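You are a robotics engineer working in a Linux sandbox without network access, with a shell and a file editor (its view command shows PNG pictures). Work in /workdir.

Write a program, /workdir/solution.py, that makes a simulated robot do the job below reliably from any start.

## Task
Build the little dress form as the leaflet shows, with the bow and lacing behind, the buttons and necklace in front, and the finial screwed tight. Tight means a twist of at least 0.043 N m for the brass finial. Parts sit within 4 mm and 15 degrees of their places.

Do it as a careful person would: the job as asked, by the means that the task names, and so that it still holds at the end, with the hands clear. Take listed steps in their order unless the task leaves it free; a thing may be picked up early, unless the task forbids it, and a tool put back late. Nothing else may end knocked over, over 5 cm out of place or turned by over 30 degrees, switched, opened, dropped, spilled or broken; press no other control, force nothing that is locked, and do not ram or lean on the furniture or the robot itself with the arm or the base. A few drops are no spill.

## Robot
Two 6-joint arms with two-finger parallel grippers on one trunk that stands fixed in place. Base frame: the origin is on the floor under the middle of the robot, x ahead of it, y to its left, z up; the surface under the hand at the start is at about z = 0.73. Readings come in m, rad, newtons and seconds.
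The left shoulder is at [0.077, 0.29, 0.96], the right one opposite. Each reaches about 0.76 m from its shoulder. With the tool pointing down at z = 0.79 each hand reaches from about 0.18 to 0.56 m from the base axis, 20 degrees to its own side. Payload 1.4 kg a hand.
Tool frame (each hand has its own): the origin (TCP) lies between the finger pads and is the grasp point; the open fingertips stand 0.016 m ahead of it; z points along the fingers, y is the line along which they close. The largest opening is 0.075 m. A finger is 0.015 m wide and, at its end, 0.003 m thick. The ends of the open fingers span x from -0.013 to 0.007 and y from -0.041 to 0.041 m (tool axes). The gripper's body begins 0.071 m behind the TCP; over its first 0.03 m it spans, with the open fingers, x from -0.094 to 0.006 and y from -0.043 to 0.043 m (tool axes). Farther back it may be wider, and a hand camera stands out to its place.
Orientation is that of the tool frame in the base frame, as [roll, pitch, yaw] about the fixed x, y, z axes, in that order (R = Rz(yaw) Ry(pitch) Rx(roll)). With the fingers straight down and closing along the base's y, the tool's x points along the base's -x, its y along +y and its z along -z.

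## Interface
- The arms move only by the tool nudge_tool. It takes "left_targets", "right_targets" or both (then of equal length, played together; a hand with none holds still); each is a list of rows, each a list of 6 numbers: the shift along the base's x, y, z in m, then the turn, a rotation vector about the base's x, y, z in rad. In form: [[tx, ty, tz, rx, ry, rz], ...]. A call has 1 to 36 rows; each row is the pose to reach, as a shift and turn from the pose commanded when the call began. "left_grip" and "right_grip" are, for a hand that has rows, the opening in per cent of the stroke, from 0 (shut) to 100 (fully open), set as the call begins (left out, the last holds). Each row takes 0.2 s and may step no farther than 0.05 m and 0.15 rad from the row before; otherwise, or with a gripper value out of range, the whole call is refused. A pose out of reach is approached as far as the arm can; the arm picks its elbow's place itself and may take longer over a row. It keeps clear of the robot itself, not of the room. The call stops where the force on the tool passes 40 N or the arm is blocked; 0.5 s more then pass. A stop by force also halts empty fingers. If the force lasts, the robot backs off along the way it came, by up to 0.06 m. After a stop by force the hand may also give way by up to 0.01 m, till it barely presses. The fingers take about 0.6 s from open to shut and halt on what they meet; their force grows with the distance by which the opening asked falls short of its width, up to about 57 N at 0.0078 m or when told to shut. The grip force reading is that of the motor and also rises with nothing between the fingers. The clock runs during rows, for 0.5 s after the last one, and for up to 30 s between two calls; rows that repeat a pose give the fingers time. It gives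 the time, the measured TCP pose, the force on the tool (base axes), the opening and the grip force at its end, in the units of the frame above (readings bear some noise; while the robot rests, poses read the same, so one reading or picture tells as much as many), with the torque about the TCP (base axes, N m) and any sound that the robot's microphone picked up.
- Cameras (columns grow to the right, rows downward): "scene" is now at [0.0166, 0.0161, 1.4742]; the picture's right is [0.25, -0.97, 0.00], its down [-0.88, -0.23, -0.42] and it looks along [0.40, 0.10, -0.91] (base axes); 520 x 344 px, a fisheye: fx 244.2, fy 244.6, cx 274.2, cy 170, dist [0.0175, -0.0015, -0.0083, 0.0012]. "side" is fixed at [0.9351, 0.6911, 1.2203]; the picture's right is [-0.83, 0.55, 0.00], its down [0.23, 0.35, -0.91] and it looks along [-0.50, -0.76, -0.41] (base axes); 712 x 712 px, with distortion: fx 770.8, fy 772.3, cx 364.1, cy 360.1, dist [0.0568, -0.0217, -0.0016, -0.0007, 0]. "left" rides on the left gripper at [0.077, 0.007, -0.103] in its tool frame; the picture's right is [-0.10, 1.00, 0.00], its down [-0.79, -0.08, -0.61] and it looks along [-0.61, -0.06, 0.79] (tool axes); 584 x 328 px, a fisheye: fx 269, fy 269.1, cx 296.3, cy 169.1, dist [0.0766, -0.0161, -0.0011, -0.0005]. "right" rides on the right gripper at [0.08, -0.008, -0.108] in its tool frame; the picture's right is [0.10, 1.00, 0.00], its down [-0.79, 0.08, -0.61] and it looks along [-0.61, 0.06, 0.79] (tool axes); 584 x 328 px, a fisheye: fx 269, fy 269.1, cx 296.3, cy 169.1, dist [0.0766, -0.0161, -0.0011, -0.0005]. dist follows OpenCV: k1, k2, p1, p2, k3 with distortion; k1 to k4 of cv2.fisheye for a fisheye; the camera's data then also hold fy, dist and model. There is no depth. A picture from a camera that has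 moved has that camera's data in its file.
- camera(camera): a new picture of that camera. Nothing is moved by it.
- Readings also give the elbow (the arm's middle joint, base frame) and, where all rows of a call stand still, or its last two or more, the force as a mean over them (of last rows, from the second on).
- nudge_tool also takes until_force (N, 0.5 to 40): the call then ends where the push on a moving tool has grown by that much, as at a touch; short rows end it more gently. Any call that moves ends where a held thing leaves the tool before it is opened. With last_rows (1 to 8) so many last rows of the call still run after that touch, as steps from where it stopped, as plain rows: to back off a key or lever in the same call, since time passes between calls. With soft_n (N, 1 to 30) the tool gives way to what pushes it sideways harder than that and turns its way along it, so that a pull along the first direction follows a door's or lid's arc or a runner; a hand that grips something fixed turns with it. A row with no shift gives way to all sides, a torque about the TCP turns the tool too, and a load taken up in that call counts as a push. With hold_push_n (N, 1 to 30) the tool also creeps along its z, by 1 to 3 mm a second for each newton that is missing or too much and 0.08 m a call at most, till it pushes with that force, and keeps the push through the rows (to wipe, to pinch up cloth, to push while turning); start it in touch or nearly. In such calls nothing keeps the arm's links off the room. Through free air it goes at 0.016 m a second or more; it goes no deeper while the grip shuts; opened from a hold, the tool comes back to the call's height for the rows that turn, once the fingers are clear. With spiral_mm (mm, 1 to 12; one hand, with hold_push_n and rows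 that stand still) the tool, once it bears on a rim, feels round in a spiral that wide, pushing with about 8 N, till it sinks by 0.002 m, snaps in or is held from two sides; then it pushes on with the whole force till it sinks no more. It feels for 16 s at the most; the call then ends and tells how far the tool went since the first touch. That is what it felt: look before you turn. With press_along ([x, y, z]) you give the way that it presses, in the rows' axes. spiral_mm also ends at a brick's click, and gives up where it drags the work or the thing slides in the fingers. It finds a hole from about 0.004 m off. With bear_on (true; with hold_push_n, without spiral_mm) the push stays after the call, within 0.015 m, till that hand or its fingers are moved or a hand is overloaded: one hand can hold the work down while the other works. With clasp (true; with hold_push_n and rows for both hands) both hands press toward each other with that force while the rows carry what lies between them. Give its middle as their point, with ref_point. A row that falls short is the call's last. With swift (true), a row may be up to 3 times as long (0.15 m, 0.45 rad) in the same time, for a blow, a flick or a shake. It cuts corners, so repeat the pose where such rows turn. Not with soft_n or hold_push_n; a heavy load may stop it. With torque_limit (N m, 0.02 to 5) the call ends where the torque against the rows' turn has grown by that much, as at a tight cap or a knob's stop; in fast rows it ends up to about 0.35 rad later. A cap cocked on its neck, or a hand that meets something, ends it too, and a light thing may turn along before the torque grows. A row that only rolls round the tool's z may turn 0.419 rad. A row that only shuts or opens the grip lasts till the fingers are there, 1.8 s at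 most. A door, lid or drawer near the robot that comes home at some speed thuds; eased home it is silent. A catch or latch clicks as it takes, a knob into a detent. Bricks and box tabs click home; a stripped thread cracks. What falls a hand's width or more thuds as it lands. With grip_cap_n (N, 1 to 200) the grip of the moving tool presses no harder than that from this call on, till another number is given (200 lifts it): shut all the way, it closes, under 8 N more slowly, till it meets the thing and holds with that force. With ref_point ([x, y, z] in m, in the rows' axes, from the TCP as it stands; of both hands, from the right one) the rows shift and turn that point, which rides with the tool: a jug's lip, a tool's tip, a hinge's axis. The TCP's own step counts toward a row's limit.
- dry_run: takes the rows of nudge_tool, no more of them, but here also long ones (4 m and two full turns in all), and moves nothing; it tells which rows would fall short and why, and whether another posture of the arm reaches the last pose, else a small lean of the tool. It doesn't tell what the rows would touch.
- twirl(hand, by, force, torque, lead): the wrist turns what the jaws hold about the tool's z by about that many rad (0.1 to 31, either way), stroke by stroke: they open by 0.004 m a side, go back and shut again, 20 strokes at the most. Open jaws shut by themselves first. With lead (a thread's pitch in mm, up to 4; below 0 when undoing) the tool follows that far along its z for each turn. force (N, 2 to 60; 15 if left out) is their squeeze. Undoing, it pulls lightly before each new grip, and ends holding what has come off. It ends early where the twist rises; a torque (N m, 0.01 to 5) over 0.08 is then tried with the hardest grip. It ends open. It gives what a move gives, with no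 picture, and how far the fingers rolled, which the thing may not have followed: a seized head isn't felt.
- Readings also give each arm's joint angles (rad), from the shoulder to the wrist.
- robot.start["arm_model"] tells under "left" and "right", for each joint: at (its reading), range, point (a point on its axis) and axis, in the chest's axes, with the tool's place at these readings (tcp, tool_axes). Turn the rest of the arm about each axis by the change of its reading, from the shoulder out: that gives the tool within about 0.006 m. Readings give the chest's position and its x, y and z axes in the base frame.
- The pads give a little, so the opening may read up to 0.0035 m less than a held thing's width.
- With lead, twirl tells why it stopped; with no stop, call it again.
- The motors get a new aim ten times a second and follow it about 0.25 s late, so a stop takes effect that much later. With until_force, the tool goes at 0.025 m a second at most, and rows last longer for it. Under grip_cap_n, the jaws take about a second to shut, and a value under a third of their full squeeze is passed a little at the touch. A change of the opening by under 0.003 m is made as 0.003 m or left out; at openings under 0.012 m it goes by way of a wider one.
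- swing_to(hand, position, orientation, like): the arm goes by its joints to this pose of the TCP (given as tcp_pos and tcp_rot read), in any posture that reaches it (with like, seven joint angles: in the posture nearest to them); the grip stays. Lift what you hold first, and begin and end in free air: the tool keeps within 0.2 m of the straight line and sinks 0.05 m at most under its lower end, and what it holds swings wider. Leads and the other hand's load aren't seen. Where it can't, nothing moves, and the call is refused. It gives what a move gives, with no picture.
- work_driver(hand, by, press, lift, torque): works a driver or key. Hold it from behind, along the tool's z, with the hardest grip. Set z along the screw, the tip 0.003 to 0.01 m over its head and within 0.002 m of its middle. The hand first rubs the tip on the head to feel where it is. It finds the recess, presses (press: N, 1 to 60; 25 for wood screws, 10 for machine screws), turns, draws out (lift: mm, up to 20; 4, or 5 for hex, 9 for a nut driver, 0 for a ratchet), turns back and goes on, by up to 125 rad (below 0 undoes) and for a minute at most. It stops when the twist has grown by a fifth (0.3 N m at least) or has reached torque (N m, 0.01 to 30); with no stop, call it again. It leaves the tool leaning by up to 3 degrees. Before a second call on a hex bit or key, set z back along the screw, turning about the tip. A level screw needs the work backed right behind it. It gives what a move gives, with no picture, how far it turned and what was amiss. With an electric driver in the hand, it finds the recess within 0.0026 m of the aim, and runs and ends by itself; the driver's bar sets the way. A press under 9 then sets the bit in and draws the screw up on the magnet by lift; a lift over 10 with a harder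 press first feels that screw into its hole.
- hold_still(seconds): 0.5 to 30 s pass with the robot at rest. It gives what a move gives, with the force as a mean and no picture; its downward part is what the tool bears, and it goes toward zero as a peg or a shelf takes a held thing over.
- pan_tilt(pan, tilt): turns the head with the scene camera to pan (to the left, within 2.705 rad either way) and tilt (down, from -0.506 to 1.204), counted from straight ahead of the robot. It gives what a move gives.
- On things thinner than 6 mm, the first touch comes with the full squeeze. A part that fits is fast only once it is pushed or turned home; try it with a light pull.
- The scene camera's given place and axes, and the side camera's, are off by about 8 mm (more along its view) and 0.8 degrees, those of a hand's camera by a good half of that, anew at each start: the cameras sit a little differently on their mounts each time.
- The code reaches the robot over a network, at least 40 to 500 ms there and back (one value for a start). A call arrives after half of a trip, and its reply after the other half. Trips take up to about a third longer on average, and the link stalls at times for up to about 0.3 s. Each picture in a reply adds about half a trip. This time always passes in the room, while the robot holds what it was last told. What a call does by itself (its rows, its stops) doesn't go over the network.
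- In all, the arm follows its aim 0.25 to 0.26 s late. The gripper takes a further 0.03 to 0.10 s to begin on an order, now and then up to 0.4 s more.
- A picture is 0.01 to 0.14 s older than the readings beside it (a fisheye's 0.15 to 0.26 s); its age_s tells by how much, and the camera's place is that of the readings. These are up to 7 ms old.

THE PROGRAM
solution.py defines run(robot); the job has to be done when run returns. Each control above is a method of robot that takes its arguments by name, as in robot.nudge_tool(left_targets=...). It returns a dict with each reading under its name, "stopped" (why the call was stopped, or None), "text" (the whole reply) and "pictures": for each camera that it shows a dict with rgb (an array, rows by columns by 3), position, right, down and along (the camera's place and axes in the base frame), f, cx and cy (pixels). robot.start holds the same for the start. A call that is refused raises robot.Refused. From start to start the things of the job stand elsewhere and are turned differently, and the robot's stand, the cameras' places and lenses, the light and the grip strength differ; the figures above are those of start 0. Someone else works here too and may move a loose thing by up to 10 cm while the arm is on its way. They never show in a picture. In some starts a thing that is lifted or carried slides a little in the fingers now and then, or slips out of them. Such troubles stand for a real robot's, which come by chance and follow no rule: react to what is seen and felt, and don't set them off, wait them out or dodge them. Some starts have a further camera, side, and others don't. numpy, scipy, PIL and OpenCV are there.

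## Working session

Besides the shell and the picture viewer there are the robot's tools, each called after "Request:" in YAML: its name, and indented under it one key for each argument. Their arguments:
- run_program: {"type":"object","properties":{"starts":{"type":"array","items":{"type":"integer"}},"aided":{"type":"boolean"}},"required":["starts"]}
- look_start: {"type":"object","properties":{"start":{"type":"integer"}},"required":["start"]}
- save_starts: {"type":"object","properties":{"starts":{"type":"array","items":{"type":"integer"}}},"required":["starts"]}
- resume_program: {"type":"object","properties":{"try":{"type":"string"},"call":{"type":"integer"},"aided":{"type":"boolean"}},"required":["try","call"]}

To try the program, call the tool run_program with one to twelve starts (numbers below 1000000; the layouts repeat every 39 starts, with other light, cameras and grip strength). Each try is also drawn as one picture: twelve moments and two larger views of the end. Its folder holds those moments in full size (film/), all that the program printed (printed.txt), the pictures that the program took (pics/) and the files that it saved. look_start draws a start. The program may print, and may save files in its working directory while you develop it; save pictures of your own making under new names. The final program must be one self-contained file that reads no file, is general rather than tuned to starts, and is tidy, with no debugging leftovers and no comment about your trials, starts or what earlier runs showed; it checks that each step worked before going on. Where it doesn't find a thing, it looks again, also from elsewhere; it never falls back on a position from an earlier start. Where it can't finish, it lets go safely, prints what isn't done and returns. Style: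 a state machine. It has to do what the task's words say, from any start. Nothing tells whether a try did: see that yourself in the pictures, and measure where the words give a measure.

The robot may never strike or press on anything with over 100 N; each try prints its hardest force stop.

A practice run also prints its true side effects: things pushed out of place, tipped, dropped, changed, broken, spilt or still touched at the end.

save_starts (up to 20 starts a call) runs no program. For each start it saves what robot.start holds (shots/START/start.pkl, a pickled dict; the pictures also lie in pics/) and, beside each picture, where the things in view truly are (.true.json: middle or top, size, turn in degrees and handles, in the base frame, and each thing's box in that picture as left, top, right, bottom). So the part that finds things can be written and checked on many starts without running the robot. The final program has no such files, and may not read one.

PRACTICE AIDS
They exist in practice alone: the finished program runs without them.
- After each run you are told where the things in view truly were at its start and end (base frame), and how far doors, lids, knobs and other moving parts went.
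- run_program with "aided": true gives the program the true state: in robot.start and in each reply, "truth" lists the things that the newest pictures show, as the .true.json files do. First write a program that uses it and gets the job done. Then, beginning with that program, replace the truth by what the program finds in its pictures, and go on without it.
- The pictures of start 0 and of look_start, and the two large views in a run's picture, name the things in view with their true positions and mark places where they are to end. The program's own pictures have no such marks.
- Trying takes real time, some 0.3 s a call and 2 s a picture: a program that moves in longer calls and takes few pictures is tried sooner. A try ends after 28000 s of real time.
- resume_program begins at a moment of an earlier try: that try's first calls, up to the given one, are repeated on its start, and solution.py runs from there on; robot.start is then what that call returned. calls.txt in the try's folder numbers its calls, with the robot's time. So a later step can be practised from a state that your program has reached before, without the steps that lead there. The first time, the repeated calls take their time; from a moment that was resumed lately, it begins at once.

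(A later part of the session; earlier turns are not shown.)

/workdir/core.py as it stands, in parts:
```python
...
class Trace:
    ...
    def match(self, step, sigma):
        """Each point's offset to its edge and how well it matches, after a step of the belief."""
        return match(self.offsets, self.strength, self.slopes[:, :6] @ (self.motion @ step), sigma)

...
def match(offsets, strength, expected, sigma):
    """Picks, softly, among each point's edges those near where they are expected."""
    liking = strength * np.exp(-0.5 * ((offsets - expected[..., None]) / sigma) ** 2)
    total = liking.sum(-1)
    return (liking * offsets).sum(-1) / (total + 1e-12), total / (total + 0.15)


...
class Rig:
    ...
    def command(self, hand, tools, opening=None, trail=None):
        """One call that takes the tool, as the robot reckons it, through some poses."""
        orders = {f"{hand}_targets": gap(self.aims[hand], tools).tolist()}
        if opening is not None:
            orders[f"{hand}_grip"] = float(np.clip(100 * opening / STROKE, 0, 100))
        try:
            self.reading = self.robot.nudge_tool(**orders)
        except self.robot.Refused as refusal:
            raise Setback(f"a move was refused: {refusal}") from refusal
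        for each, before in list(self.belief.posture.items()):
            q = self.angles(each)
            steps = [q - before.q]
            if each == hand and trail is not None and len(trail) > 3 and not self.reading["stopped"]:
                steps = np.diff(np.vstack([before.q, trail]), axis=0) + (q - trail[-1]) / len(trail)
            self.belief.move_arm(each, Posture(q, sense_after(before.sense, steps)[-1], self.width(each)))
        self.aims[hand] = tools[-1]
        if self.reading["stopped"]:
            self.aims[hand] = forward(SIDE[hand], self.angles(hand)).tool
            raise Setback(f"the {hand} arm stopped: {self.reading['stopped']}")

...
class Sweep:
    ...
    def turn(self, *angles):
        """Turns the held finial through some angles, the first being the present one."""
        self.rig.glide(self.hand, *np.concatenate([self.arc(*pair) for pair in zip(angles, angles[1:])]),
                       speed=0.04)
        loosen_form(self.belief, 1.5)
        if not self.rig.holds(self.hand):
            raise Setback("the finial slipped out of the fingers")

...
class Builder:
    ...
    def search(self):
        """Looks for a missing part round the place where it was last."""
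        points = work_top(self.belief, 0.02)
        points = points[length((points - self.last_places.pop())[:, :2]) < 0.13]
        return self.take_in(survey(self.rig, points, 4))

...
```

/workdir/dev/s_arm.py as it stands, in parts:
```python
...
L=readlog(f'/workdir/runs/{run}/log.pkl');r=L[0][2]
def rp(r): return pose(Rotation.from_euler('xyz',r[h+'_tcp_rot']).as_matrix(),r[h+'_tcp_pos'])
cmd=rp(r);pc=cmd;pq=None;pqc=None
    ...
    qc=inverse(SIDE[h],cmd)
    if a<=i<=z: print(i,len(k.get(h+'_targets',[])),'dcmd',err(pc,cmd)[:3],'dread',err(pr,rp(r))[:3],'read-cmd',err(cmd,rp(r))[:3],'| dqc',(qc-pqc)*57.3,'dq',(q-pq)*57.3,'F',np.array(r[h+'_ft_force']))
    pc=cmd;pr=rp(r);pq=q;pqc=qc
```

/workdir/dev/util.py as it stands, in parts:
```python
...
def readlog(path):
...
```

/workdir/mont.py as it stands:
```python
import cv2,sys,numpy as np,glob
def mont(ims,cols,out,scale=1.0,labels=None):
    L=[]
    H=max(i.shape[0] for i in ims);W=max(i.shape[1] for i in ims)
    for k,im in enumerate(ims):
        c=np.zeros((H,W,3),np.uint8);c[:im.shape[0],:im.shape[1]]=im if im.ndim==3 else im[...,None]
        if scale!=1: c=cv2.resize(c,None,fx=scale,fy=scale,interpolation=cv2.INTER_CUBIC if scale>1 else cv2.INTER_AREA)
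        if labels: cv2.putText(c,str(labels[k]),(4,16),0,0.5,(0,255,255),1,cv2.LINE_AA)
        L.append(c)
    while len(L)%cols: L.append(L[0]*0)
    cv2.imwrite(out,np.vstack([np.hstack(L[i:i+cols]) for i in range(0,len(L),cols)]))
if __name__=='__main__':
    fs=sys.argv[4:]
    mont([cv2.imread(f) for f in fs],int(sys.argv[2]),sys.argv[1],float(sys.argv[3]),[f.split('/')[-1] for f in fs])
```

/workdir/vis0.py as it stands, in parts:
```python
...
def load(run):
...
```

```bash
cd /workdir && cat dev/ed.py dev/logged.py dev/x_full.py && sed -n 1,60p dev/util.py && ls runs | tail -20
```

```text
def sub(f,a,b):
    f='/workdir/src/'+f;s=open(f).read();assert s.count(a)==1,(f,a,s.count(a));open(f,'w').write(s.replace(a,b))
def between(f,a,z,b):
    """replaces from the start of a up to (not including) z"""
    f='/workdir/src/'+f;s=open(f).read();assert s.count(a)==1,(f,a,s.count(a));i=s.index(a);j=s.index(z,i+1) if z else len(s);open(f,'w').write(s[:i]+b+s[j:])

import pickle as _pickle, time as _time, traceback as _traceback
np.set_printoptions(precision=1,suppress=True,linewidth=190)
_CAP=900
class Logged:
    def __init__(s,robot):
        s._r=robot;s.start=robot.start;s.Refused=robot.Refused;s._f=open('log.pkl','wb');s.n=0;s.truth={};s._put('start',{},robot.start)
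    def _put(s,name,k,r):
        _pickle.dump((name,k,r),s._f);s._f.flush();s.last=r
        for t in r.get('truth',[]) or []: s.truth[t['name']]=t
    def __getattr__(s,name):
        def call(**k):
            if s.n>=_CAP: raise RuntimeError('call cap')
            r=getattr(s._r,name)(**k);s.n+=1;s._put(name,k,r);return r
        return call
import sys as _sys
_TN={'cast foot':'foot','turned column':'column','large skirt hoop':'large hoop','middle skirt hoop':'middle hoop','small skirt hoop':'small hoop','hip block':'hip','corset block':'corset','bust block':'bust','neck piece':'neck','brass finial':'finial','teal project board':'board'}
_OFF={'hip':-.005,'corset':.0026,'bust':.0033}
_SNAP=None
_run=run;_D={};_T0=_time.time()
def _note(*a):
    f=_D.setdefault('f',None) or _D.__setitem__('f',open('notes.txt','w')) or _D['f']
    r=_D['robot'];print(f"[{r.n} t{_D['rig'].reading['t']:.0f} c{_time.process_time():.0f}]",*a,file=f,flush=True)
def _plain(b): return dict(b.__dict__,posture={h:tuple(p) for h,p in b.posture.items()})
def _truth_errors(b,r):
    T={_TN[t['name']]:t for t in r.last.get('truth',[]) or [] if t['name'] in _TN};o=[]
    for n in b.parts():
        if n in T and (b.parent[n]!='board' or n==_D.get('name') or n=='foot'):
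            t=T[n];F=b.place(n);h=HEIGHT[n]+(0 if n=='finial' else .008 if n=='neck' else .011)
            c=carry(F,np.array([0,-_OFF.get(n,0),h/2]));e=(c-np.array(t['centre']))*1000
            y=wrap(np.degrees(yaw_of(F))-t['yaw'],360 if n in FACED else 90)
            o.append(f"{n[:3]}({e[0]:.1f},{e[1]:.1f},{e[2]:.1f}|{y:.0f}|{lean_of(F)*57.3:.0f}/{t['tilt']})")
    return ' '.join(o[:1]+o[1:][-3:])
def _wrap(owner,name,after=None,before=None):
    f=getattr(owner,name)
    def g(*a,**k):
        if before: before(*a,**k)
        x=f(*a,**k)
        if after: after(x,*a,**k)
        return x
    setattr(owner,name,g)
def _looked(v,rig,hand,skip=()):
    b=rig.belief;want=[n for n in v.seen if n in (hand,'board',_D.get('name')) or (n in ORDER and b.parent[n]!='board')]
    bad=[n for n in v.seen if n not in want and v.seen[n].support<.5 and v.seen[n].points>25]
    _note('look',hand[0],' '.join(f'{n[:3]}:{v.seen[n].support:.2f}/{v.seen[n].closeness:.2f}/{v.seen[n].points}' for n in want[:2]+want[2:][-3:]+bad),'||',_truth_errors(b,_D['robot']))
    _pickle.dump((_D['robot'].n,hand,_plain(b)),_D['bf']);_D['bf'].flush()
def _state(name):
    def before(s):
        m=s.move;extra=''
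        if name=='fetch':
            _D['name']=m.hold.name;T=s.belief.place(m.hold.name)@m.turn@m.grasp
            extra=f"{m.hold.name} {m.hand} ease {m.ease:.2f} tilt {np.degrees(np.arctan2(-T[2,0],-T[2,2])):.0f} skew {np.degrees(wrap(yaw_of(m.turn),np.pi/2)):.0f} "+('seat' if m.spot is None else f'spot {m.spot[:2,3]*1000} lean {lean_of(m.spot)*57.3:.0f}')
        if name=='recover': extra=str(s.setback)+' @'+' < '.join(f'{x.name}:{x.lineno}' for x in _traceback.extract_tb(s.setback.__traceback__)[:0:-1])
        _note('STATE',name,extra)
        if name=='decide' and not any(s.belief.held(h) for h in SIDE):
            _pickle.dump(dict(belief=_plain(s.belief),aims=s.rig.aims,tight=s.tight,last_places=s.last_places,turns=s.turns,start=_D['start']),open(f"snap_{_D['robot'].n:04d}.pkl",'wb'))
    return before
def _hooks():
    me=_sys.modules[__name__] if __name__ in _sys.modules else None
    G=type('G',(),{'__getattr__':lambda s,k:globals()[k],'__setattr__':lambda s,k,v:globals().__setitem__(k,v)})()
    _wrap(Rig,'look',_looked)
    _wrap(Rig,'glide',lambda x,rig,hand,*tools,**k:_note('glide',hand[0],'miss',miss_of(rig.belief,hand,tools[-1])*1000,gap(tools[-1],rig.belief.place(hand))[3:]*57.3))
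    _wrap(Rig,'travel',lambda x,rig,hand,goal,*a,**k:_note('travel',hand[0],'off',(rig.belief.joints(hand)-goal)*57.3))
    _wrap(Rig,'grip',lambda x,rig,hand,o:_note('grip',hand[0],f'{o*1000:.0f} -> {rig.width(hand)*1000:.1f}'))
    _wrap(G,'read_twist',lambda x,rig,*a:_note('twist unclear') if x is None else _note('twist',x*57.3,f'wind {wind_up(x)*57.3:.1f} thread {thread_left(rig.belief)*1000:.1f}',[(t['name'][:3],t['yaw']) for t in _D['robot'].last.get('truth',[]) or [] if 'hoop' in t['name'] or 'bust' in t['name'] or 'foot' in t['name'] or 'neck' in t['name']],_truth_errors(rig.belief,_D['robot'])))
    _wrap(G,'socket_yaw',lambda x,*a:_note('socket',x[0]*57.3,x[1]))
    _wrap(G,'watch',lambda x,*a,**k:_note('watch',x))
    _wrap(G,'find_on_form',lambda x,*a,**k:_note('find_on_form',x))
    _wrap(Search,'find',lambda x,S,*a,**k:_note('found',' '.join(f'{n[:3]}:{max(g.score for g in S.log if g.name==n):.2f}'+('' if n in S.belief.value else '(MISSING)') for n in ORDER if any(g.name==n for g in S.log))))
    _wrap(G,'calibrate',lambda x,*a,**k:_note('calibrate',x))
    for n in ('find_board','survey','search','decide','fetch','stage','put_aside','fit','take_finial','screw','inspect','straighten','recover','examine','finish'): _wrap(Builder,n,before=_state(n))
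_DROPS={}
def _drops():
    import os
    todo=dict(_DROPS.get(int(os.getcwd().split('start')[-1].split('_')[0]),{}));follow=Rig.follow
    def f(rig,hand,path,speeds,opening=None,rest=1):
        name=rig.belief.held(hand)
        if name not in todo or len(path)<40 or np.ndim(speeds)==0: return follow(rig,hand,path,speeds,opening,rest)
        k=max(int(todo.pop(name)*len(path)),3)
        follow(rig,hand,path[:k],speeds[:k],None,0);_note('DROP',name,rig.belief.place(name)[:3,3]*1000)
        follow(rig,hand,path[k:k+4],speeds[k:k+4],rig.width(hand)+.008,0);rig.grip(hand,0.)
        raise Setback('the arm stopped: a held thing left the tool')
    Rig.follow=f
def run(robot):
    if _DROPS: _drops()
    robot=_D['robot']=Logged(robot);_D['bf']=open('beliefs.pkl','wb');_hooks()
    _D['start']=robot.start;snap=_pickle.load(open(_SNAP,'rb')) if _SNAP else None
    if snap: now=robot.start;robot.start=_D['start']=dict(now,pictures=snap['start']['pictures'])
    builder=Builder(robot);_D['rig']=rig=builder.rig
    if snap:
        robot.start=snap['start'];rig.blank=Rig(robot).blank
        rig.belief.__dict__=dict(snap['belief'],posture={h:Posture(*p) for h,p in snap['belief']['posture'].items()})
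        rig.aims=snap['aims'];builder.tight=snap['tight'];builder.last_places=snap['last_places'];builder.turns=snap.get('turns',0);builder.tumbled=True;builder.find_board=builder.decide
    try: builder.run()
    except Exception: _traceback.print_exc(file=_sys.stdout)
    import resource;_note('END rss',resource.getrusage(resource.RUSAGE_SELF).ru_maxrss//1024,'wall',round(_time.time()-_T0))
import sys; sys.path.insert(0,'/workdir')
import core
from core import *
import pickle, time
from mont import mont
np.set_printoptions(precision=2,suppress=True,linewidth=190)
TN={'cast foot':'foot','turned column':'column','large skirt hoop':'large hoop','middle skirt hoop':'middle hoop','small skirt hoop':'small hoop','hip block':'hip','corset block':'corset','bust block':'bust','neck piece':'neck','brass finial':'finial','teal project board':'board'}
OFF={'hip':-.005,'corset':.0026,'bust':.0033}
def tpose(t):
    n=TN[t['name']];y=np.radians(t['yaw']);o=OFF.get(n,0)
    if n=='board': return pose(rot(UP*y),[*t['centre'][:2],.739])
    if n=='finial' and t['tilt']>60:
        R=rot(UP*y)@rot([0,np.pi/2,0]);return pose(R,np.array(t['centre'])-R[:,2]*.011)
    return pose(rot(UP*y),[t['centre'][0]-o*np.sin(y),t['centre'][1]+o*np.cos(y),t['foot_top_z'][0]])
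def readlog(path):
    L=[]
    with open(path,'rb') as f:
        while True:
            try: x=pickle.load(f)
            except EOFError: break
            if isinstance(x,list): L+=x
            else: L.append(x)
    return L
def old_views(run):
    """views of the hand cameras in an old log, with the truth at that time"""
    L=readlog(f'/workdir/runs/{run}/log.pkl');post={};T={};out=[]
    for name,k,r in L:
        if 't' in r:
            for h in SIDE:
                q=np.array(r[h+'_joint angles'])[JOINTS_READ]
                sense=np.clip(post[h].sense+(q-post[h].q)/.004,-1,1) if h in post else np.zeros(6)
                post[h]=Posture(q,sense,r[h+'_width'])
        now=set()
        for t in r.get('truth',[]):
            if t['name'] in TN: T[TN[t['name']]]=t;now.add(TN[t['name']])
        if name=='camera' and k['camera'] in SIDE:
            v=View(k['camera'],r['pictures'][k['camera']],post);v.truth=dict(T);v.now=now;v.tag=r.get('tag','');out.append(v)
    return out
def dots(im,uv,col,s):
    for u in uv:
        if np.all(np.abs(u)<5000): cv2.circle(im,tuple(int(round(((a+.5)*s-.5)*8)) for a in u),int(5+s),col,-1,cv2.LINE_AA,3)
def overlay(b,v,s=1.5,names=None,mask=False,gamma=.7):
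    im=cv2.resize((255*(v.image[:,:,::-1]/255.)**gamma).astype(np.uint8),None,fx=s,fy=s,interpolation=cv2.INTER_CUBIC)
    v.aim(b);fr={n:b.place(n) for n in b.parts()}
    if mask:
        m=cv2.resize(v.covered,im.shape[1::-1]);im[cv2.morphologyEx(m,cv2.MORPH_GRADIENT,np.ones((2,2),np.uint8))>0]=(255,0,255)
    for n in names or ['board',v.hand]+b.parts():
        if n is None: continue
        t=Trace(v,b,n);t.drop_hidden(v,fr)
        if len(t)<3: continue
        t.link(b,b.motion(v.camera));t.measure(v,3);w=t.match(np.zeros(len(b.cov)),.8)[1]
        dots(im,t.pixels[w>.5],(0,255,0),s);dots(im,t.pixels[w<=.5],(0,0,255),s)
    return im
def brief(seen): return ' '.join(f'{n[:3]}:{s.support:.2f}/{s.points}' for n,s in seen.items())
def err(A,B): return gap(A,B)*np.r_[[1000]*3,[57.3]*3]
class Fake:
    def __init__(s,st): s.start=st
    def camera(s,camera): return s.start
class End(BaseException): pass
class Replay:
029_start65
029_start76
030_start46
030_start58
030_start62
030_start67
030_start71
030_start76
031_start3
031_start4
031_start6
031_start67
031_start8
031_start9
032_start11
032_start12
032_start14
032_start6
032_start8
032_start9
```

```bash
cd /workdir && cat src/50_vision.py
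```

```text
# ---------------------------------------------------------------------------------------
# Pictures, and how their edges correct the belief.
# ---------------------------------------------------------------------------------------

class Lens:
    """A fisheye lens."""

    def __init__(self, picture):
        self.focal = np.array([picture["f"], picture["fy"]])
        self.centre = np.array([picture["cx"], picture["cy"]])
        self.size = np.array(picture["rgb"].shape[1::-1])
        self.bend = np.r_[picture["dist"][::-1], 1.0]

    def pixels(self, points):
        aside = np.hypot(points[..., 0], points[..., 1]) + 1e-9
        angle = np.minimum(np.arctan2(aside, points[..., 2]), 1.4)
        scale = angle * np.polyval(self.bend, angle**2) / aside
        return points[..., :2] * scale[..., None] * self.focal + self.centre

    def rays(self, pixels):
        flat = (pixels - self.centre) / self.focal
        angle = bent = length(flat) + 1e-9
        for _ in range(8):
            angle = bent / np.polyval(self.bend, np.minimum(angle, 1.4) ** 2)
        return np.concatenate([flat * (np.sin(angle) / bent)[..., None], np.cos(angle)[..., None]], -1)

    def shows(self, pixels, border=4):
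        inside = ((pixels > border) & (pixels < self.size - 1 - border)).all(-1)
        return inside & (length(pixels - self.centre) < 1.08 * self.focal[0] - border)


def sample(image, pixels, method=cv2.INTER_LINEAR):
    """An image's values at pixels of any leading shape."""
    flat = pixels.reshape(-1, 2).astype(np.float32)
    padded = np.resize(flat, (len(flat) // 512 + 1, 512, 2))
    values = cv2.remap(image, padded, None, method, borderMode=cv2.BORDER_REPLICATE)
    return values.reshape((-1,) + image.shape[2:])[:len(flat)].reshape(pixels.shape[:-1] + image.shape[2:])


def hand_outline(width):
    """Corners (tool frame) of the convex pieces of a hand's front end."""
    root = [(6, 0, -70), (6, 26, -70), (6, 26, -52), (-2, 26, -39), (-60, 0, -45)]
    pieces = [MM * np.array([(8, y, z) for y in (-58, 0, 58) for z in (-66, -100)])]
    for side, (pad, back) in FINGER_EDGES.items():
        for piece in (pad + back[:3], pad[2:] + back[2:] + root):
            pieces.append((MM * np.array(piece) + (0, width / 2, 0)) * (1, side, 1))
    return pieces


class View:
    """One picture, with the arms' readings at that time."""

    def __init__(self, source, picture, postures):
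        self.hand = source if source in SIDE else None
        self.camera = source + " camera"
        self.image, self.lens = picture["rgb"].astype(np.float32), Lens(picture)
        self.postures = dict(postures)
        self.frame = self.covered = self.balls = None
        self.masks = []

    def aim(self, belief):
        """Works out where the camera was and what the robot itself, or a mask, hides."""
        self.frame = belief.place(self.camera)
        self.covered, self.balls = np.zeros(self.image.shape[:2], np.uint8), np.zeros((0, 4))
        for corners in self.masks:
            self.cover(corners, 3)
        for hand in SIDE:
            outlined = hand == self.hand or belief.held(hand) is not None
            to_camera = invert(self.frame) @ belief.place(hand)
            aside = invert(to_camera)[1, 3]
            for piece in hand_outline(self.postures[hand].width) if outlined else ():
                corners = carry(to_camera, piece)
                if corners[:, 2].min() > 0.02 and np.sign(piece[:, 1].sum()) * aside > -0.03:
                    self.cover(self.lens.pixels(corners), 3 if hand == self.hand else 1)
            if hand != self.hand:
                self.balls = np.vstack([self.balls, placed_balls(belief, hand)[2 * len(FINGER_BALLS) * outlined:]])

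    def cover(self, corners, margin):
        """Masks the hull of some pixels, and a margin round it."""
        square = margin * np.array([(-1, -1), (-1, 1), (1, -1), (1, 1)])
        hull = cv2.convexHull((corners[:, None] + square).reshape(-1, 2).round().astype(np.int32))
        cv2.fillConvexPoly(self.covered, hull, 1)

    def pixels(self, points):
        return self.lens.pixels(carry(invert(self.frame), points))

    def shows(self, pixels):
        return self.lens.shows(pixels) & (sample(self.covered, pixels, cv2.INTER_NEAREST) == 0)

    def sees(self, points):
        """Which points are in the picture and not behind the robot."""
        free, eye = self.shows(self.pixels(points)), self.frame[:3, 3]
        free[free] = ~behind_balls(points[free], eye, self.balls) & ~behind_chest(points[free], eye)
        return free


def placed_balls(belief, hand, q=None):
    q = belief.joints(hand) if q is None else q
    centres, radii = arm_balls(SIDE[hand], q, hand_balls(belief.posture[hand].width))
    return np.c_[centres + belief.arm_shift(hand), radii]


def behind_balls(points, eye, balls):
    rays, centres = points - eye, balls[:, :3] - eye
    along = unit(rays) @ centres.T
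    aside = dot(centres, centres) - along**2
    return ((aside < (balls[:, 3] + 2 * MM) ** 2) & (along > 0) & (along < length(rays)[:, None])).any(1)


CHEST_MIDDLE, CHEST_HALF = np.array([0.035, 0.0, 0.825]), np.array([0.125, 0.43, 0.032])


def behind_chest(points, eye):
    ends = (CHEST_MIDDLE + np.outer([-1, 1], CHEST_HALF + 0.01) - eye)[:, None] / (points - eye + 1e-9)
    enter, leave = ends.min(0).max(-1), ends.max(0).min(-1)
    return (enter < leave) & (enter < 1) & (leave > 0)


class Trace:
    """A thing's visible contour in a view, and the edges found across it."""

    def __init__(self, view, belief, name, frame=None):
        self.name, self.own = name, name == view.hand
        self.frame = belief.place(name) if frame is None else frame
        shape = finger_shape(view.postures[name].width) if self.own else SHAPES[name]
        eye = view.frame[:3, 3]
        own_eye = carry(invert(self.frame), eye)
        contour = shape.contour(own_eye)
        points = carry(self.frame, contour.points)
        scale = view.lens.focal[0] / length(points - eye)
        shown = np.diff(np.floor(np.cumsum(contour.spacing * scale / 2.5)), prepend=-1) > 0
        self.whole = shown.sum()
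        if not self.own:
            shown[shown] = view.sees(points[shown])
        if shape.rows is not None and shown.any():
            shown[shown] = ~shape.hides(contour.points[shown], own_eye)
        self.index = np.flatnonzero(shown)
        self.points, self.kind, self.scale = points[shown], contour.kind[shown], scale[shown]
        self.normals = contour.normals[shown] @ self.frame[:3, :3].T
        self.pixels, self.sightline = view.pixels(self.points), self.frame[:3, 3] - eye
        along = view.pixels(self.points + 1e-4 * np.cross(self.normals, unit(eye - self.points)))
        outward = (view.pixels(self.points + 1e-4 * self.normals) - self.pixels) / 1e-4
        self.across = unit(along - self.pixels)[:, ::-1] * (1, -1)
        gain = dot(self.across, outward)
        self.across *= np.sign(gain)[:, None]
        push = self.normals * abs(gain)[:, None]
        self.slopes = np.c_[push, np.cross(self.points - self.frame[:3, 3], push), self.kind == OUTLINE]
        self.offsets = self.strength = self.motion = None

    def __len__(self):
        return len(self.points)

    def keep(self, chosen):
        for field in ("index", "points", "kind", "scale", "normals", "pixels", "across", "slopes"):
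            setattr(self, field, getattr(self, field)[chosen])

    def drop_hidden(self, view, frames):
        for name, frame in frames.items():
            if name != self.name and len(self):
                back = invert(frame)
                self.keep(~SHAPES[name].hides(carry(back, self.points), carry(back, view.frame[:3, 3])))

    def link(self, belief, camera_motion):
        """Notes how the thing moves before the camera with each number of the belief."""
        self.motion = belief.motion(self.name) - camera_motion
        self.motion[:3] -= skew(self.frame[:3, 3]) @ self.motion[3:]

    def spread(self, cov):
        """By how many pixels the contour may be off."""
        slopes = self.slopes[:, :6]
        return np.sqrt(dot(slopes @ (self.motion @ cov @ self.motion.T), slopes).mean())

    def measure(self, view, reach):
        """Finds the four strongest edges across each point, within reach pixels."""
        half = np.maximum(WIRE_RADIUS * self.scale, 1.0)
        extra = 3 + (min(half.max(), 8) if WIRE in self.kind else 0)
        steps = np.arange(-round(2 * (reach + extra)), round(2 * (reach + extra)) + 1) / 2
        line = self.pixels[:, None] + steps[:, None] * self.across[:, None]
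        aside = self.across[:, None, ::-1] * (1, -1)
        colours = sum(sample(view.image, line + k * aside, cv2.INTER_CUBIC) for k in (-1, 0, 1)).clip(0) / 3
        response = rim_response(colours, reach) if RIM in self.kind else edge_response(colours)
        if self.name == "finial":
            outline = self.kind == OUTLINE
            response[outline] = np.maximum(brass_response(colours[outline]), 0.6 * np.tanh(response[outline]))
        if WIRE in self.kind:
            wires = self.kind == WIRE
            response[wires] = wire_response(colours[wires], half[wires])
        peaks = (response > np.roll(response, 1, 1)) & (response >= np.roll(response, -1, 1))
        peaks = np.where(peaks & (abs(steps) <= reach) & (self.own | view.shows(line)), response, 0)
        best, row = np.argsort(-peaks, 1)[:, :4].clip(1, len(steps) - 2), np.arange(len(self))[:, None]
        before, top, after = (response[row, best + k] for k in (-1, 0, 1))
        between = (before - after) / (2 * np.minimum(before - 2 * top + after, -1e-9))
        self.offsets = steps[best] + between.clip(-0.5, 0.5) / 2
        self.strength = peaks[row, best].clip(0, 1) ** 2

    def match(self, step, sigma):
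        """Each point's offset to its edge and how well it matches, after a step of the belief."""
        return match(self.offsets, self.strength, self.slopes[:, :6] @ (self.motion @ step), sigma)

    def evidence(self, step, sigma):
        """Information matrix and vector on the belief, allowing for faults of the shape."""
        offsets, weights = self.match(step, sigma)
        weights = weights * np.where(self.kind == CREASE, 0.4, 1) / (0.7 * sigma) ** 2
        matrix, vector = self.slopes.T @ (self.slopes * weights[:, None]), self.slopes.T @ (weights * offsets)
        blur = 0.1 * MM + 0.12 / self.scale.mean()
        turn = blur / max(length(self.points - self.frame[:3, 3]).mean(), 0.02)
        faults = np.diag(np.r_[[blur] * 3, [turn] * 3, 0.35] ** 2)
        if self.name in ORDER:
            faults[:3, :3] += np.outer(self.sightline, self.sightline) * (blur / RADIUS[self.name]) ** 2
        soften = np.linalg.inv(np.eye(7) + matrix @ faults)
        return self.motion.T @ (soften @ matrix)[:6, :6] @ self.motion, self.motion.T @ (soften @ vector)[:6]

    def support(self, step):
        """The share of the outline that lies on edges of the picture."""
        firm = self.kind != CREASE
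        return self.match(step, 0.8)[1][firm].sum() / 0.87 / max(firm.sum(), 1)

    def closeness(self, step):
        """A stricter measure than support, to tell like shapes and poses apart."""
        misses = self.offsets - (self.slopes[:, :6] @ (self.motion @ step))[:, None]
        return (self.strength * np.exp(-0.5 * (misses / 0.6) ** 2)).max(1).mean()


def smooth(profiles, sigma, order=0):
    return ndimage.gaussian_filter1d(profiles, sigma, axis=1, order=order, mode="nearest")


def edge_response(colours):
    """Contrast along colour profiles with two samples a pixel; 1 is a clear edge."""
    light = (colours / 255) ** 1.9
    return 9 * length(smooth(light, 1.5, 1)) / (smooth(light.mean(-1), 6) + 0.012)


def rim_response(colours, reach):
    """Like edge_response, but only for a step from the teal baize out to the wooden rim."""
    logs, red = np.log(colours + 12), (colours[..., 0] / 255) ** 1.65
    warming = 20 * smooth(logs[..., 0] - logs[..., 1:].mean(-1), 2, 1)
    brightening = 8 * smooth(red, 1.5, 1) / (smooth(red, 6) + 0.01)
    if reach > 5:
        return np.minimum(2 * warming, 2 * smooth(brightening, 1.5))
    return brightening * (smooth(warming, 3) > 0.2)


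def hues(colours):
    """How much warmer than green, and how much yellower than blue, colours are."""
    return -np.diff(np.log(colours + 15), axis=-1)


def brass_response(colours):
    """Like edge_response, but for a step out of brass, which highlights and shadows don't make."""
    return 20 * length((-smooth(hues(colours), 2, 1)).clip(0))


def wire_response(colours, half):
    """How much each place looks like the middle of a brass wire that is 2 * half pixels wide."""
    yellow = (colours[..., 0] - 0.9 * colours[..., 2]) / (smooth(colours.mean(-1), 8) + 15)
    slope = smooth(yellow, 1.5, 1)
    places, half = np.arange(slope.shape[1]), np.round(2 * half[:, None]).astype(int)
    rise, fall = (np.take_along_axis(slope, (places + way * half).clip(0, places[-1]), 1) for way in (-1, 1))
    return 25 * np.sqrt(rise.clip(0) * (-fall).clip(0))


def match(offsets, strength, expected, sigma):
    """Picks, softly, among each point's edges those near where they are expected."""
    liking = strength * np.exp(-0.5 * ((offsets - expected[..., None]) / sigma) ** 2)
    total = liking.sum(-1)
    return (liking * offsets).sum(-1) / (total + 1e-12), total / (total + 0.15)


def best_start(traces, cov, widths):
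    """The step of the belief that fits best, out of many fits from random beginnings."""
    stride = 1 + sum(map(len, traces)) // 350
    slopes = np.vstack([trace.slopes[:, :6] @ trace.motion for trace in traces])[::stride]
    offsets = np.vstack([trace.offsets for trace in traces])[::stride]
    strength = np.vstack([trace.strength for trace in traces])[::stride]
    variances, axes = np.linalg.eigh(cov)
    root = axes * np.sqrt(variances.clip(0))
    basis = root @ np.linalg.svd(slopes @ root, full_matrices=False)[2][:10].T
    effect = slopes @ basis
    tries = np.random.default_rng(0).normal(size=(48, basis.shape[1])) * np.linspace(0, 1.5, 48)[:, None]
    for width in widths:
        found, weights = match(offsets, strength, tries @ effect.T, width)
        weighted = effect.T * weights[:, None] * stride / (2 * width) ** 2
        tries = np.linalg.solve(np.eye(basis.shape[1]) + weighted @ effect, weighted @ found[..., None])[..., 0]
    fit = match(offsets, strength, tries @ effect.T, widths[-1])[1].sum(1) * stride
    return basis @ tries[np.argmax(0.5 * fit - 0.5 * dot(tries, tries))]


Sighting = namedtuple("Sighting", "support closeness points share")
SUPPORT_NEEDED = 0.5


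def traces_of(belief, view, names):
    view.aim(belief)
    frames, camera_motion = {name: belief.place(name) for name in belief.parts()}, belief.motion(view.camera)
    traces = [Trace(view, belief, name) for name in names]
    for trace in traces:
        trace.drop_hidden(view, frames)
        trace.link(belief, camera_motion)
    return [trace for trace in traces if len(trace) >= 8]


def fit_edges(belief, view, names):
    """One Kalman update by the edges of some things.  Those that don't show are left out."""
    before, prior = belief.copy(), belief.cov
    cov, moved, seen = prior, np.zeros(len(prior)), {}

    def solve(traces, step, width):
        matrix, vector = np.zeros_like(prior), np.zeros(len(prior))
        for trace in traces:
            more_matrix, more_vector = trace.evidence(step, width)
            matrix, vector = matrix + more_matrix, vector + more_vector
        weight = np.eye(len(prior)) + prior @ matrix
        return np.linalg.solve(weight, prior @ vector - moved), weight

    for rounds_left in (3, 2, 1, 0):
        traces = traces_of(belief, view, names)
        if not traces:
            break
        spreads = [trace.spread(cov) for trace in traces]
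        for trace, spread in zip(traces, spreads):
            trace.measure(view, min(3.5 * spread + 2.5, 70))
        spread, step = max(spreads), np.zeros(len(prior))
        width = max(spread / 7, 0.7)
        if spread > 1.2:
            step = best_start(traces, cov, np.geomspace(max(0.6 * spread, width), width, 6))
        for factor in (1.5, 1.2, 1.0):
            step, weight = solve(traces, step, factor * width)
        last = rounds_left == 0 or (rounds_left < 3 and spread < 1.5)
        if last:
            seen = {t.name: Sighting(t.support(step), t.closeness(step), len(t), len(t) / t.whole) for t in traces}
            traces = [trace for trace in traces if seen[trace.name].support > SUPPORT_NEEDED]
            if not traces:
                break
            step, weight = solve(traces, step, width)
        belief.correct(step)
        moved, cov = moved + step, np.linalg.solve(weight, prior)
        if last:
            belief.cov = (cov + cov.T) / 2
            return seen
    belief.restore(before)
    return seen


def fit_load(belief, view, name):
    """Like fit_edges, for a small part in the other hand, whose own camera can't tell how far off it is."""
    place, best, least = belief.value[name][:3, 3], None, 0.0
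    ray, seen = unit(place - belief.value[belief.parent[name] + " camera"][:3, 3]), {}
    for depth in np.array([6, -6, 4.5, -4.5, 3, -3, 1.5, -1.5, 0]) * MM:
        trial = belief.copy()
        trial.value[name] = shift(depth * ray) @ trial.value[name]
        trial.loosen_along(name, np.r_[1 * MM * ray, 0, 0, 0])
        seen = fit_edges(trial, view, [name])
        for support, closeness, points, _ in seen.values():
            score = closeness * points / (points + 5) - ((trial.value[name][:3, 3] - place) @ ray / 0.025) ** 2
            if support > SUPPORT_NEEDED and score > least:
                best, least = (trial, seen), score
    if best is None:
        return seen
    belief.restore(best[0])
    return best[1]


def mean_support(seen):
    points = sum(sighting.points for sighting in seen.values())
    return sum(sighting.support * sighting.points for sighting in seen.values()) / max(points, 1)


def track(belief, view, skip=()):
    """Corrects the belief by a view.  Returns how well each thing was seen where it should be.

    The hand's own fingers come first, then the board with all that is known to stand on it,
    which tells where the camera is, and then each thing whose place is in doubt.
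    """
    for hand, posture in view.postures.items():
        belief.move_arm(hand, posture)
    seen = {}
    if view.hand and view.postures[view.hand].width > 0.025:
        seen |= fit_edges(belief, view, [view.hand])
    families, board_motion = {}, belief.motion("board")
    firm = ["board"]
    for trace in traces_of(belief, view, [name for name in belief.parts() if name not in skip]):
        trace.link(belief, board_motion)
        root = belief.root(trace.name)
        if belief.parent[root] == "board" and trace.spread(belief.cov) < 2:
            firm.append(trace.name)
        else:
            families.setdefault(root, []).append(trace.name)
    shaken = belief.copy()
    found = fit_edges(belief, view, firm)
    if view.hand and found and mean_support(found) < 0.6:
        shaken.shake_arm(view.hand, 5)
        again = fit_edges(shaken, view, firm)
        if mean_support(again) > max(mean_support(found) + 0.15, 0.6):
            belief.restore(shaken)
            found = again
    for root, names in families.items():
        shown = root in ROUND and view.hand and belief.parent[root] == OTHER[view.hand]
        found |= fit_load(belief, view, root) if shown else fit_edges(belief, view, names)
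    view.aim(belief)
    return seen | found
```

```bash
cd /workdir && python3 - <<'EOF'
import glob,re,numpy as np
G=[];T=[]
for f in sorted(glob.glob('runs/03[012]_*/notes.txt')):
    for l in open(f):
        m=re.search(r'glide . miss \[(.*?)\] \[(.*?)\]',l)
        if m: G.append((np.linalg.norm(np.array(m[1].split(),float)),np.linalg.norm(np.array(m[2].split(),float)),f,l))
        m=re.search(r'travel . off \[(.*?)\]',l)
        if m: T.append((abs(np.array(m[1].split(),float)).max(),f,l))
print(len(G),len(T))
for g in sorted(G,reverse=True)[:8]: print(g[2],g[3].strip())
for g in sorted(G,key=lambda g:-g[1])[:8]: print(g[2],g[3].strip())
for g in sorted(T,reverse=True)[:14]: print(g[1],g[2].strip())
EOF
```

```text
2846 1616
runs/031_start67/notes.txt [91 t177 c44] glide l miss [-0.1 -0.5  5.1] [-0.1  0.1 -0. ]
runs/030_start46/notes.txt [103 t182 c47] glide r miss [-1.6 -0.6 -4.6] [-0.2  0.5 -0. ]
runs/032_start14/notes.txt [228 t326 c73] glide l miss [-1.9  0.  -4.5] [-0.   0.4 -0. ]
runs/030_start58/notes.txt [196 t319 c82] glide l miss [-0.1  0.5  4.8] [ 0.1  0.6 -0.2]
runs/030_start58/notes.txt [198 t320 c83] glide l miss [-0.1  0.5  4.8] [ 0.   0.6 -0.1]
runs/030_start58/notes.txt [194 t318 c82] glide l miss [-0.1  0.5  4.8] [ 0.1  0.5 -0.2]
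runs/030_start62/notes.txt [61 t125 c42] glide l miss [-0.5  0.5 -4.7] [0.2 0.2 0. ]
runs/030_start58/notes.txt [117 t228 c69] glide r miss [-1.3 -0.7 -4.5] [-0.2  0.3 -0. ]
runs/030_start76/notes.txt [534 t749 c104] glide l miss [ 0.3  0.9 -0.8] [-0.2  0.6  1.3]
runs/031_start9/notes.txt [583 t937 c114] glide l miss [ 1.8  0.7 -1.1] [0.3 0.1 1.3]
runs/031_start9/notes.txt [579 t932 c113] glide l miss [ 0.9  2.  -2.4] [-0.2  0.2  1.3]
runs/031_start9/notes.txt [581 t935 c113] glide l miss [ 0.4  1.1 -2.3] [0.2 0.1 1.3]
runs/031_start4/notes.txt [585 t988 c129] glide l miss [ 0.6  0.5 -0.4] [0.5 0.1 1.2]
runs/030_start62/notes.txt [550 t934 c142] glide r miss [ 0.8 -0.6  0.4] [-0.4 -0.3  1.2]
runs/032_start11/notes.txt [509 t840 c109] glide l miss [-0.   0.4  0.2] [-0.1  0.8  1. ]
runs/031_start8/notes.txt [605 t885 c134] glide l miss [-0.5  0.7  0.6] [0.4 0.4 1.1]
runs/032_start8/notes.txt [544 t1219 c367] travel r off [ 60.9  75.2 -72.4   6.5  -6.4 -47.9]
runs/032_start8/notes.txt [542 t1197 c346] travel r off [ -0.5  10.3 -18.    9.6  -0.4   0.3]
runs/032_start8/notes.txt [540 t1193 c346] travel r off [-0.2 -0.5  0.1  7.4  3.1 -1.8]
runs/032_start9/notes.txt [363 t650 c113] travel r off [ 0.  -1.4  2.8 -1.9  0.   0.7]
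runs/032_start6/notes.txt [262 t434 c88] travel l off [ 0.  -1.5  2.3 -1.5  0.2  0.2]
runs/032_start12/notes.txt [234 t360 c77] travel r off [-0.1 -1.   2.2 -1.   0.4  0.3]
runs/032_start6/notes.txt [284 t463 c91] travel l off [ 0.1  0.4  0.7 -2.1  0.2  0.9]
runs/032_start14/notes.txt [369 t572 c116] travel l off [-0.1 -0.9  2.1 -1.4 -0.3 -0.5]
runs/032_start12/notes.txt [337 t487 c91] travel r off [ 0.   0.8 -2.1  1.8  0.5 -0.3]
runs/031_start6/notes.txt [333 t776 c156] travel l off [ 0.1 -1.2  2.1 -1.1  0.4  0.2]
runs/030_start67/notes.txt [301 t514 c74] travel r off [-0.  -0.2 -0.5  2.   0.2 -1. ]
runs/030_start58/notes.txt [259 t401 c92] travel r off [ 0.  -0.5  0.7 -2.   0.1  1.8]
runs/032_start8/notes.txt [319 t536 c122] travel l off [-0.1 -0.9  1.9 -1.  -0.1 -0.3]
runs/030_start62/notes.txt [161 t319 c78] travel l off [ 0.2  0.4 -1.9  1.2  0.5  0.4]
```

```bash
cd /workdir/dev && export OMP_NUM_THREADS=1 && python3 - <<'EOF'
from util import *
L=readlog('/workdir/runs/032_start8/log.pkl')
prev=None
for i,(n,k,r) in enumerate(L):
    if 'right_tcp_pos' in r:
        if i>=535 and n=='nudge_tool':
            h='right' if 'right_targets' in k else 'left'
            rows=np.array(k[h+'_targets'])
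            print(i,h,len(rows),'first',rows[0][:3]*1000,'last',rows[-1][:3]*1000,rows[-1][3:],'moved',(np.array(r[h+'_tcp_pos'])-prev[h+'_tcp_pos'])*1000,'F',r[h+'_ft_force'],r['stopped'])
            print('    ',r['text'][:400].replace('\n',' | '))
        prev=r
EOF
```

```text
536 right 11 first [ 3.5   6.55 -0.76] last [ 56.29 198.55  -9.44] [-0.07 -0.06 -0.62] moved [ 57.  195.9  -9. ] F [-0.7, -1.2, 0.8] None
     t: 1187.0 | left_tcp_pos: [0.2139, 0.3882, 1.0213] | left_tcp_rot: [-3.092, 0.169, -2.732] | left_ft_force: [1.5, 0.7, 0.2] | left_wrist_torque: [0.06, -0.04, 0.01] | left_width: 0.0748 | left_finger_force: 0.2 | left_joint angles: [-0.553, -0.325, 0.0, 1.915, 1.391, 1.499, -0.141] | left_elbow: [0.0048, 0.2662, 1.2102] | right_tcp_pos: [0.2967, -0.1762, 0.9087] | right_tcp_rot: [-3.119, -0.273, 2.642] | right_ft_force
538 right 9 first [-2.95 -4.46  0.99] last [-50.47 -59.29  -9.47] [-0.05 -0.42  0.66] moved [-51.6 -55.9 -10. ] F [-0.9, -1.4, -1.4] None
     t: 1189.5 | left_tcp_pos: [0.2139, 0.3882, 1.0212] | left_tcp_rot: [-3.092, 0.168, -2.732] | left_ft_force: [1.2, -0.5, 1.3] | left_wrist_torque: [0.01, -0.03, 0.04] | left_width: 0.0748 | left_finger_force: 0.1 | left_joint angles: [-0.553, -0.325, 0.0, 1.915, 1.391, 1.499, -0.141] | left_elbow: [0.0048, 0.2662, 1.2102] | right_tcp_pos: [0.2451, -0.2321, 0.8987] | right_tcp_rot: [-3.14, 0.143, -2.971] | right_ft_force
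540 right 12 first [5.46 5.03 2.94] last [172.19 175.02  -9.42] [-0.01  0.17 -0.54] moved [150.6 148.   -0.6] F [-5.8, -7.5, 6.4] None
     t: 1192.7 | left_tcp_pos: [0.2139, 0.3882, 1.0212] | left_tcp_rot: [-3.092, 0.168, -2.732] | left_ft_force: [1.3, 0.0, 1.7] | left_wrist_torque: [0.02, -0.05, 0.06] | left_width: 0.0748 | left_finger_force: 0.0 | left_joint angles: [-0.553, -0.325, 0.0, 1.915, 1.391, 1.499, -0.141] | left_elbow: [0.0048, 0.2662, 1.2102] | right_tcp_pos: [0.3957, -0.0841, 0.8981] | right_tcp_rot: [-2.983, -0.066, 2.798] | right_ft_force
542 right 18 first [-11.62 -13.8    5.  ] last [ 42.24 -16.28   9.92] [ 0.26 -0.08  1.96] moved [71.5  4.9  3.4] F [-1.8, -3.5, 0.6] None
     t: 1197.0 | left_tcp_pos: [0.2138, 0.3882, 1.0212] | left_tcp_rot: [-3.092, 0.168, -2.732] | left_ft_force: [1.0, -1.1, 0.7] | left_wrist_torque: [0.0, 0.0, 0.04] | left_width: 0.0748 | left_finger_force: 0.0 | left_joint angles: [-0.553, -0.325, 0.0, 1.916, 1.391, 1.499, -0.141] | left_elbow: [0.0048, 0.2662, 1.2102] | right_tcp_pos: [0.4672, -0.0792, 0.9015] | right_tcp_rot: [3.065, 0.124, -1.547] | right_ft_force: [
544 right 19 first [10.85 -5.1   4.24] last [-246.51 -311.56  118.45] [-0.02 -0.05 -1.93] moved [ 3.5 -0.8  0.3] F [2.4, -0.4, 0.7] None
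     t: 1218.8 | left_tcp_pos: [0.2137, 0.3881, 1.0212] | left_tcp_rot: [-3.092, 0.168, -2.732] | left_ft_force: [1.7, 0.2, 0.2] | left_wrist_torque: [0.0, -0.01, 0.03] | left_width: 0.0748 | left_finger_force: 0.0 | left_joint angles: [-0.553, -0.325, 0.0, 1.916, 1.391, 1.497, -0.143] | left_elbow: [0.0048, 0.2662, 1.2102] | right_tcp_pos: [0.4707, -0.08, 0.9018] | right_tcp_rot: [3.047, 0.141, -1.569] | right_ft_force: [2
545 left 15 first [8.74 1.76 1.06] last [ 328.95  -51.21 -135.87] [-0.05 -0.12 -1.33] moved [ 328.1  -50.2 -135.7] F [-5.8, -0.5, -1.1] None
     t: 1222.4 | left_tcp_pos: [0.5418, 0.3379, 0.8855] | left_tcp_rot: [-3.073, 0.281, 2.229] | left_ft_force: [-5.8, -0.5, -1.1] | left_wrist_torque: [0.0, 0.0, 0.01] | left_width: 0.0748 | left_finger_force: 0.0 | left_joint angles: [-0.098, 0.932, 0.0, 0.826, 1.292, 1.297, -1.007] | left_elbow: [0.291, 0.323, 1.1171] | right_tcp_pos: [0.4707, -0.0801, 0.9017] | right_tcp_rot: [3.047, 0.141, -1.569] | right_ft_force: [0.
547 left 15 first [-5.34  7.24  6.2 ] last [-328.58   50.46  136.19] [0.05 0.12 1.32] moved [-328.1   49.9  135.7] F [1.7, -0.1, 1.8] None
     t: 1226.3 | left_tcp_pos: [0.2137, 0.3878, 1.0212] | left_tcp_rot: [-3.084, 0.17, -2.733] | left_ft_force: [1.7, -0.1, 1.8] | left_wrist_torque: [-0.01, -0.01, 0.0] | left_width: 0.0748 | left_finger_force: 0.1 | left_joint angles: [-0.56, -0.325, 0.0, 1.915, 1.393, 1.489, -0.15] | left_elbow: [0.0051, 0.2659, 1.2099] | right_tcp_pos: [0.4707, -0.0801, 0.9016] | right_tcp_rot: [3.046, 0.141, -1.569] | right_ft_force: [
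```

```bash
cd /workdir/dev && export OMP_NUM_THREADS=1 && python3 - <<'EOF'
from util import *
L=readlog('/workdir/runs/032_start8/log.pkl')
for i in (540,542,544):
    print(i,L[i][2]['text'][400:].replace('\n',' | '))
    print({k:v for k,v in L[i][2].items() if k not in ('text','pictures','truth') and not k.startswith(('left','right'))})
EOF
grep -h "^\[54[0-9]" ../runs/032_start8/notes.txt | cut -c1-250 | head; cat ../runs/032_start8/printed.txt | tail -15
```

```text
540 : [-5.8, -7.5, 6.4] | right_wrist_torque: [-0.32, 0.13, 0.06] | right_width: 0.075 | right_finger_force: 1.1 | right_joint angles: [0.511, 0.826, 0.0, 1.014, 1.466, 1.625, 0.853] | right_elbow: [0.2468, -0.1948, 1.139] | right joints allow a turn about the tool's z of: [1.047, -2.967] | chest position: [-0.0, -0.0001, 0.9599] | chest axes: [[1.0, 0.0, 0.0001], [0.0, 1.0, 0.0001], [-0.0001, -0.0001, 1.0]] | head pan, tilt: [-0.148, 0.998]
{'stopped': None, 't': 1192.7, 'chest position': [-0.0, -0.0001, 0.9599], 'chest axes': [[1.0, 0.0, 0.0001], [0.0, 1.0, 0.0001], [-0.0001, -0.0001, 1.0]], 'head pan, tilt': [-0.148, 0.998]}
542 -1.8, -3.5, 0.6] | right_wrist_torque: [-0.1, -0.13, -0.06] | right_width: 0.0748 | right_finger_force: 0.6 | right_joint angles: [0.527, 0.956, 0.0, 0.723, 1.471, 1.426, -1.073] | right_elbow: [0.264, -0.1809, 1.1119] | right joints allow a turn about the tool's z of: [0.175, -0.873] | chest position: [0.0001, -0.0, 0.9599] | chest axes: [[1.0, 0.0, 0.0], [0.0, 1.0, 0.0], [0.0, 0.0, 1.0]] | head pan, tilt: [-0.148, 0.998]
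{'stopped': None, 't': 1197.0, 'chest position': [0.0001, -0.0, 0.9599], 'chest axes': [[1.0, 0.0, 0.0], [0.0, 1.0, 0.0], [0.0, 0.0, 1.0]], 'head pan, tilt': [-0.148, 0.998]}
544 .4, -0.4, 0.7] | right_wrist_torque: [-0.03, -0.06, 0.0] | right_width: 0.0747 | right_finger_force: 0.1 | right_joint angles: [0.513, 0.998, 0.0, 0.642, 1.515, 1.401, -1.068] | right_elbow: [0.2708, -0.1808, 1.103] | right hand out of reach, approached as far as the arm can: row 1 (row 1: joint 4 at its end (1 is at the shoulder); short by 0.004 m and 0.017 rad) | right joints allow a turn about the tool's z of: [0.0, -0.873] | chest position: [0.0001, -0.0, 0.9599] | chest axes: [[1.0, 0.0, 0.0], [0.0, 1.0, 0.0], [0.0, 0.0, 1.0]] | head pan, tilt: [-0.148, 0.998]
{'stopped': None, 't': 1218.8, 'chest position': [0.0001, -0.0, 0.9599], 'chest axes': [[1.0, 0.0, 0.0], [0.0, 1.0, 0.0], [0.0, 0.0, 1.0]], 'head pan, tilt': [-0.148, 0.998]}
[540 t1193 c346] travel r off [-0.2 -0.5  0.1  7.4  3.1 -1.8]
[542 t1197 c346] travel r off [ -0.5  10.3 -18.    9.6  -0.4   0.3]
[543 t1197 c353] calibrate 0.9548687939900452
[543 t1197 c366] found lar:0.18(MISSING) mid:0.17(MISSING) sma:0.18(MISSING)
[543 t1197 c367] STATE decide 
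[543 t1197 c367] STATE survey 
[544 t1219 c367] travel r off [ 60.9  75.2 -72.4   6.5  -6.4 -47.9]
[545 t1222 c368] travel l off [-0.1 -0.   0.1  0.2  0.3  0. ]
[546 t1222 c368] STATE recover a move was refused: row 1 steps farther than a row can; nothing moved @command:1483 < follow:1508 < travel:1521 < g:2733 < park:1544 < survey:1598 < survey:2550 < g:2733
[547 t1226 c368] travel l off [-0.2 -0.2  0.2 -0.2 -0.3 -0.3]
Setback: the bust is out of reach as it seems to lie.
Setback: the bust is out of reach as it seems to lie.
Setback: the bust is out of reach as it seems to lie.
Setback: the bust is out of reach as it seems to lie.
Setback: the bust is out of reach as it seems to lie.
Setback: the bust is out of reach as it seems to lie.
Setback: the bust is out of reach as it seems to lie.
Setback: the bust is out of reach as it seems to lie.
Setback: a move was refused: row 1 steps farther than a row can; nothing moved.
Setback: a move was refused: row 1 steps farther than a row can; nothing moved.
Setback: a move was refused: row 1 steps farther than a row can; nothing moved.
Setback: a move was refused: row 1 steps farther than a row can; nothing moved.
Setback: a move was refused: row 1 steps farther than a row can; nothing moved.
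Setback: a move was refused: row 1 steps farther than a row can; nothing moved.
Not done: the column isn't fitted; the large hoop isn't fitted; the middle hoop isn't fitted; the small hoop isn't fitted; the hip isn't fitted; the corset isn't fitted; the bust isn't fitted; the neck isn't fitted; the finial isn't fitted.
```

```bash
cd /workdir/dev && export OMP_NUM_THREADS=1 && python3 - <<'EOF'
from util import *
import glob,re,collections
C=collections.Counter()
for f in sorted(glob.glob('/workdir/runs/03[012]_*/log.pkl')):
    with open(f,'rb') as fh:
        i=-1
        while True:
            try: n,k,r=pickle.load(fh)
            except EOFError: break
            i+=1
            if n=='nudge_tool':
                for l in r['text'].split('\n'):
                    key=l.split(':')[0]
                    if not re.match(r'(t|left_.*|right_.*|chest .*|head pan, tilt|.* joints allow a turn.*)$',key):
                        C[re.sub(r'[\d.]+','#',l)[:110]]+=1
                        if 'reach' in l: print(f[14:27],i,len(k.get('left_targets') or k.get('right_targets')),l[:200])
for k,v in C.most_common(): print(v,k)
EOF
```

```text
030_start58/l 192 3 left hand out of reach, approached as far as the arm can: row 2 (row 2: the arm would meet the robot's body; short by 0.005 m and 0.0 rad)
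032_start8/lo 544 19 right hand out of reach, approached as far as the arm can: row 1 (row 1: joint 4 at its end (1 is at the shoulder); short by 0.004 m and 0.017 rad)
3 heard: thud
3 stopped in row # (left hand): the held thing left the tool; the commanded pose is now the measured one
1 left hand out of reach, approached as far as the arm can: row # (row #: the arm would meet the robot's body; s
1 heard: thud, thud
1 right hand out of reach, approached as far as the arm can: row # (row #: joint # at its end (# is at the shoul
```

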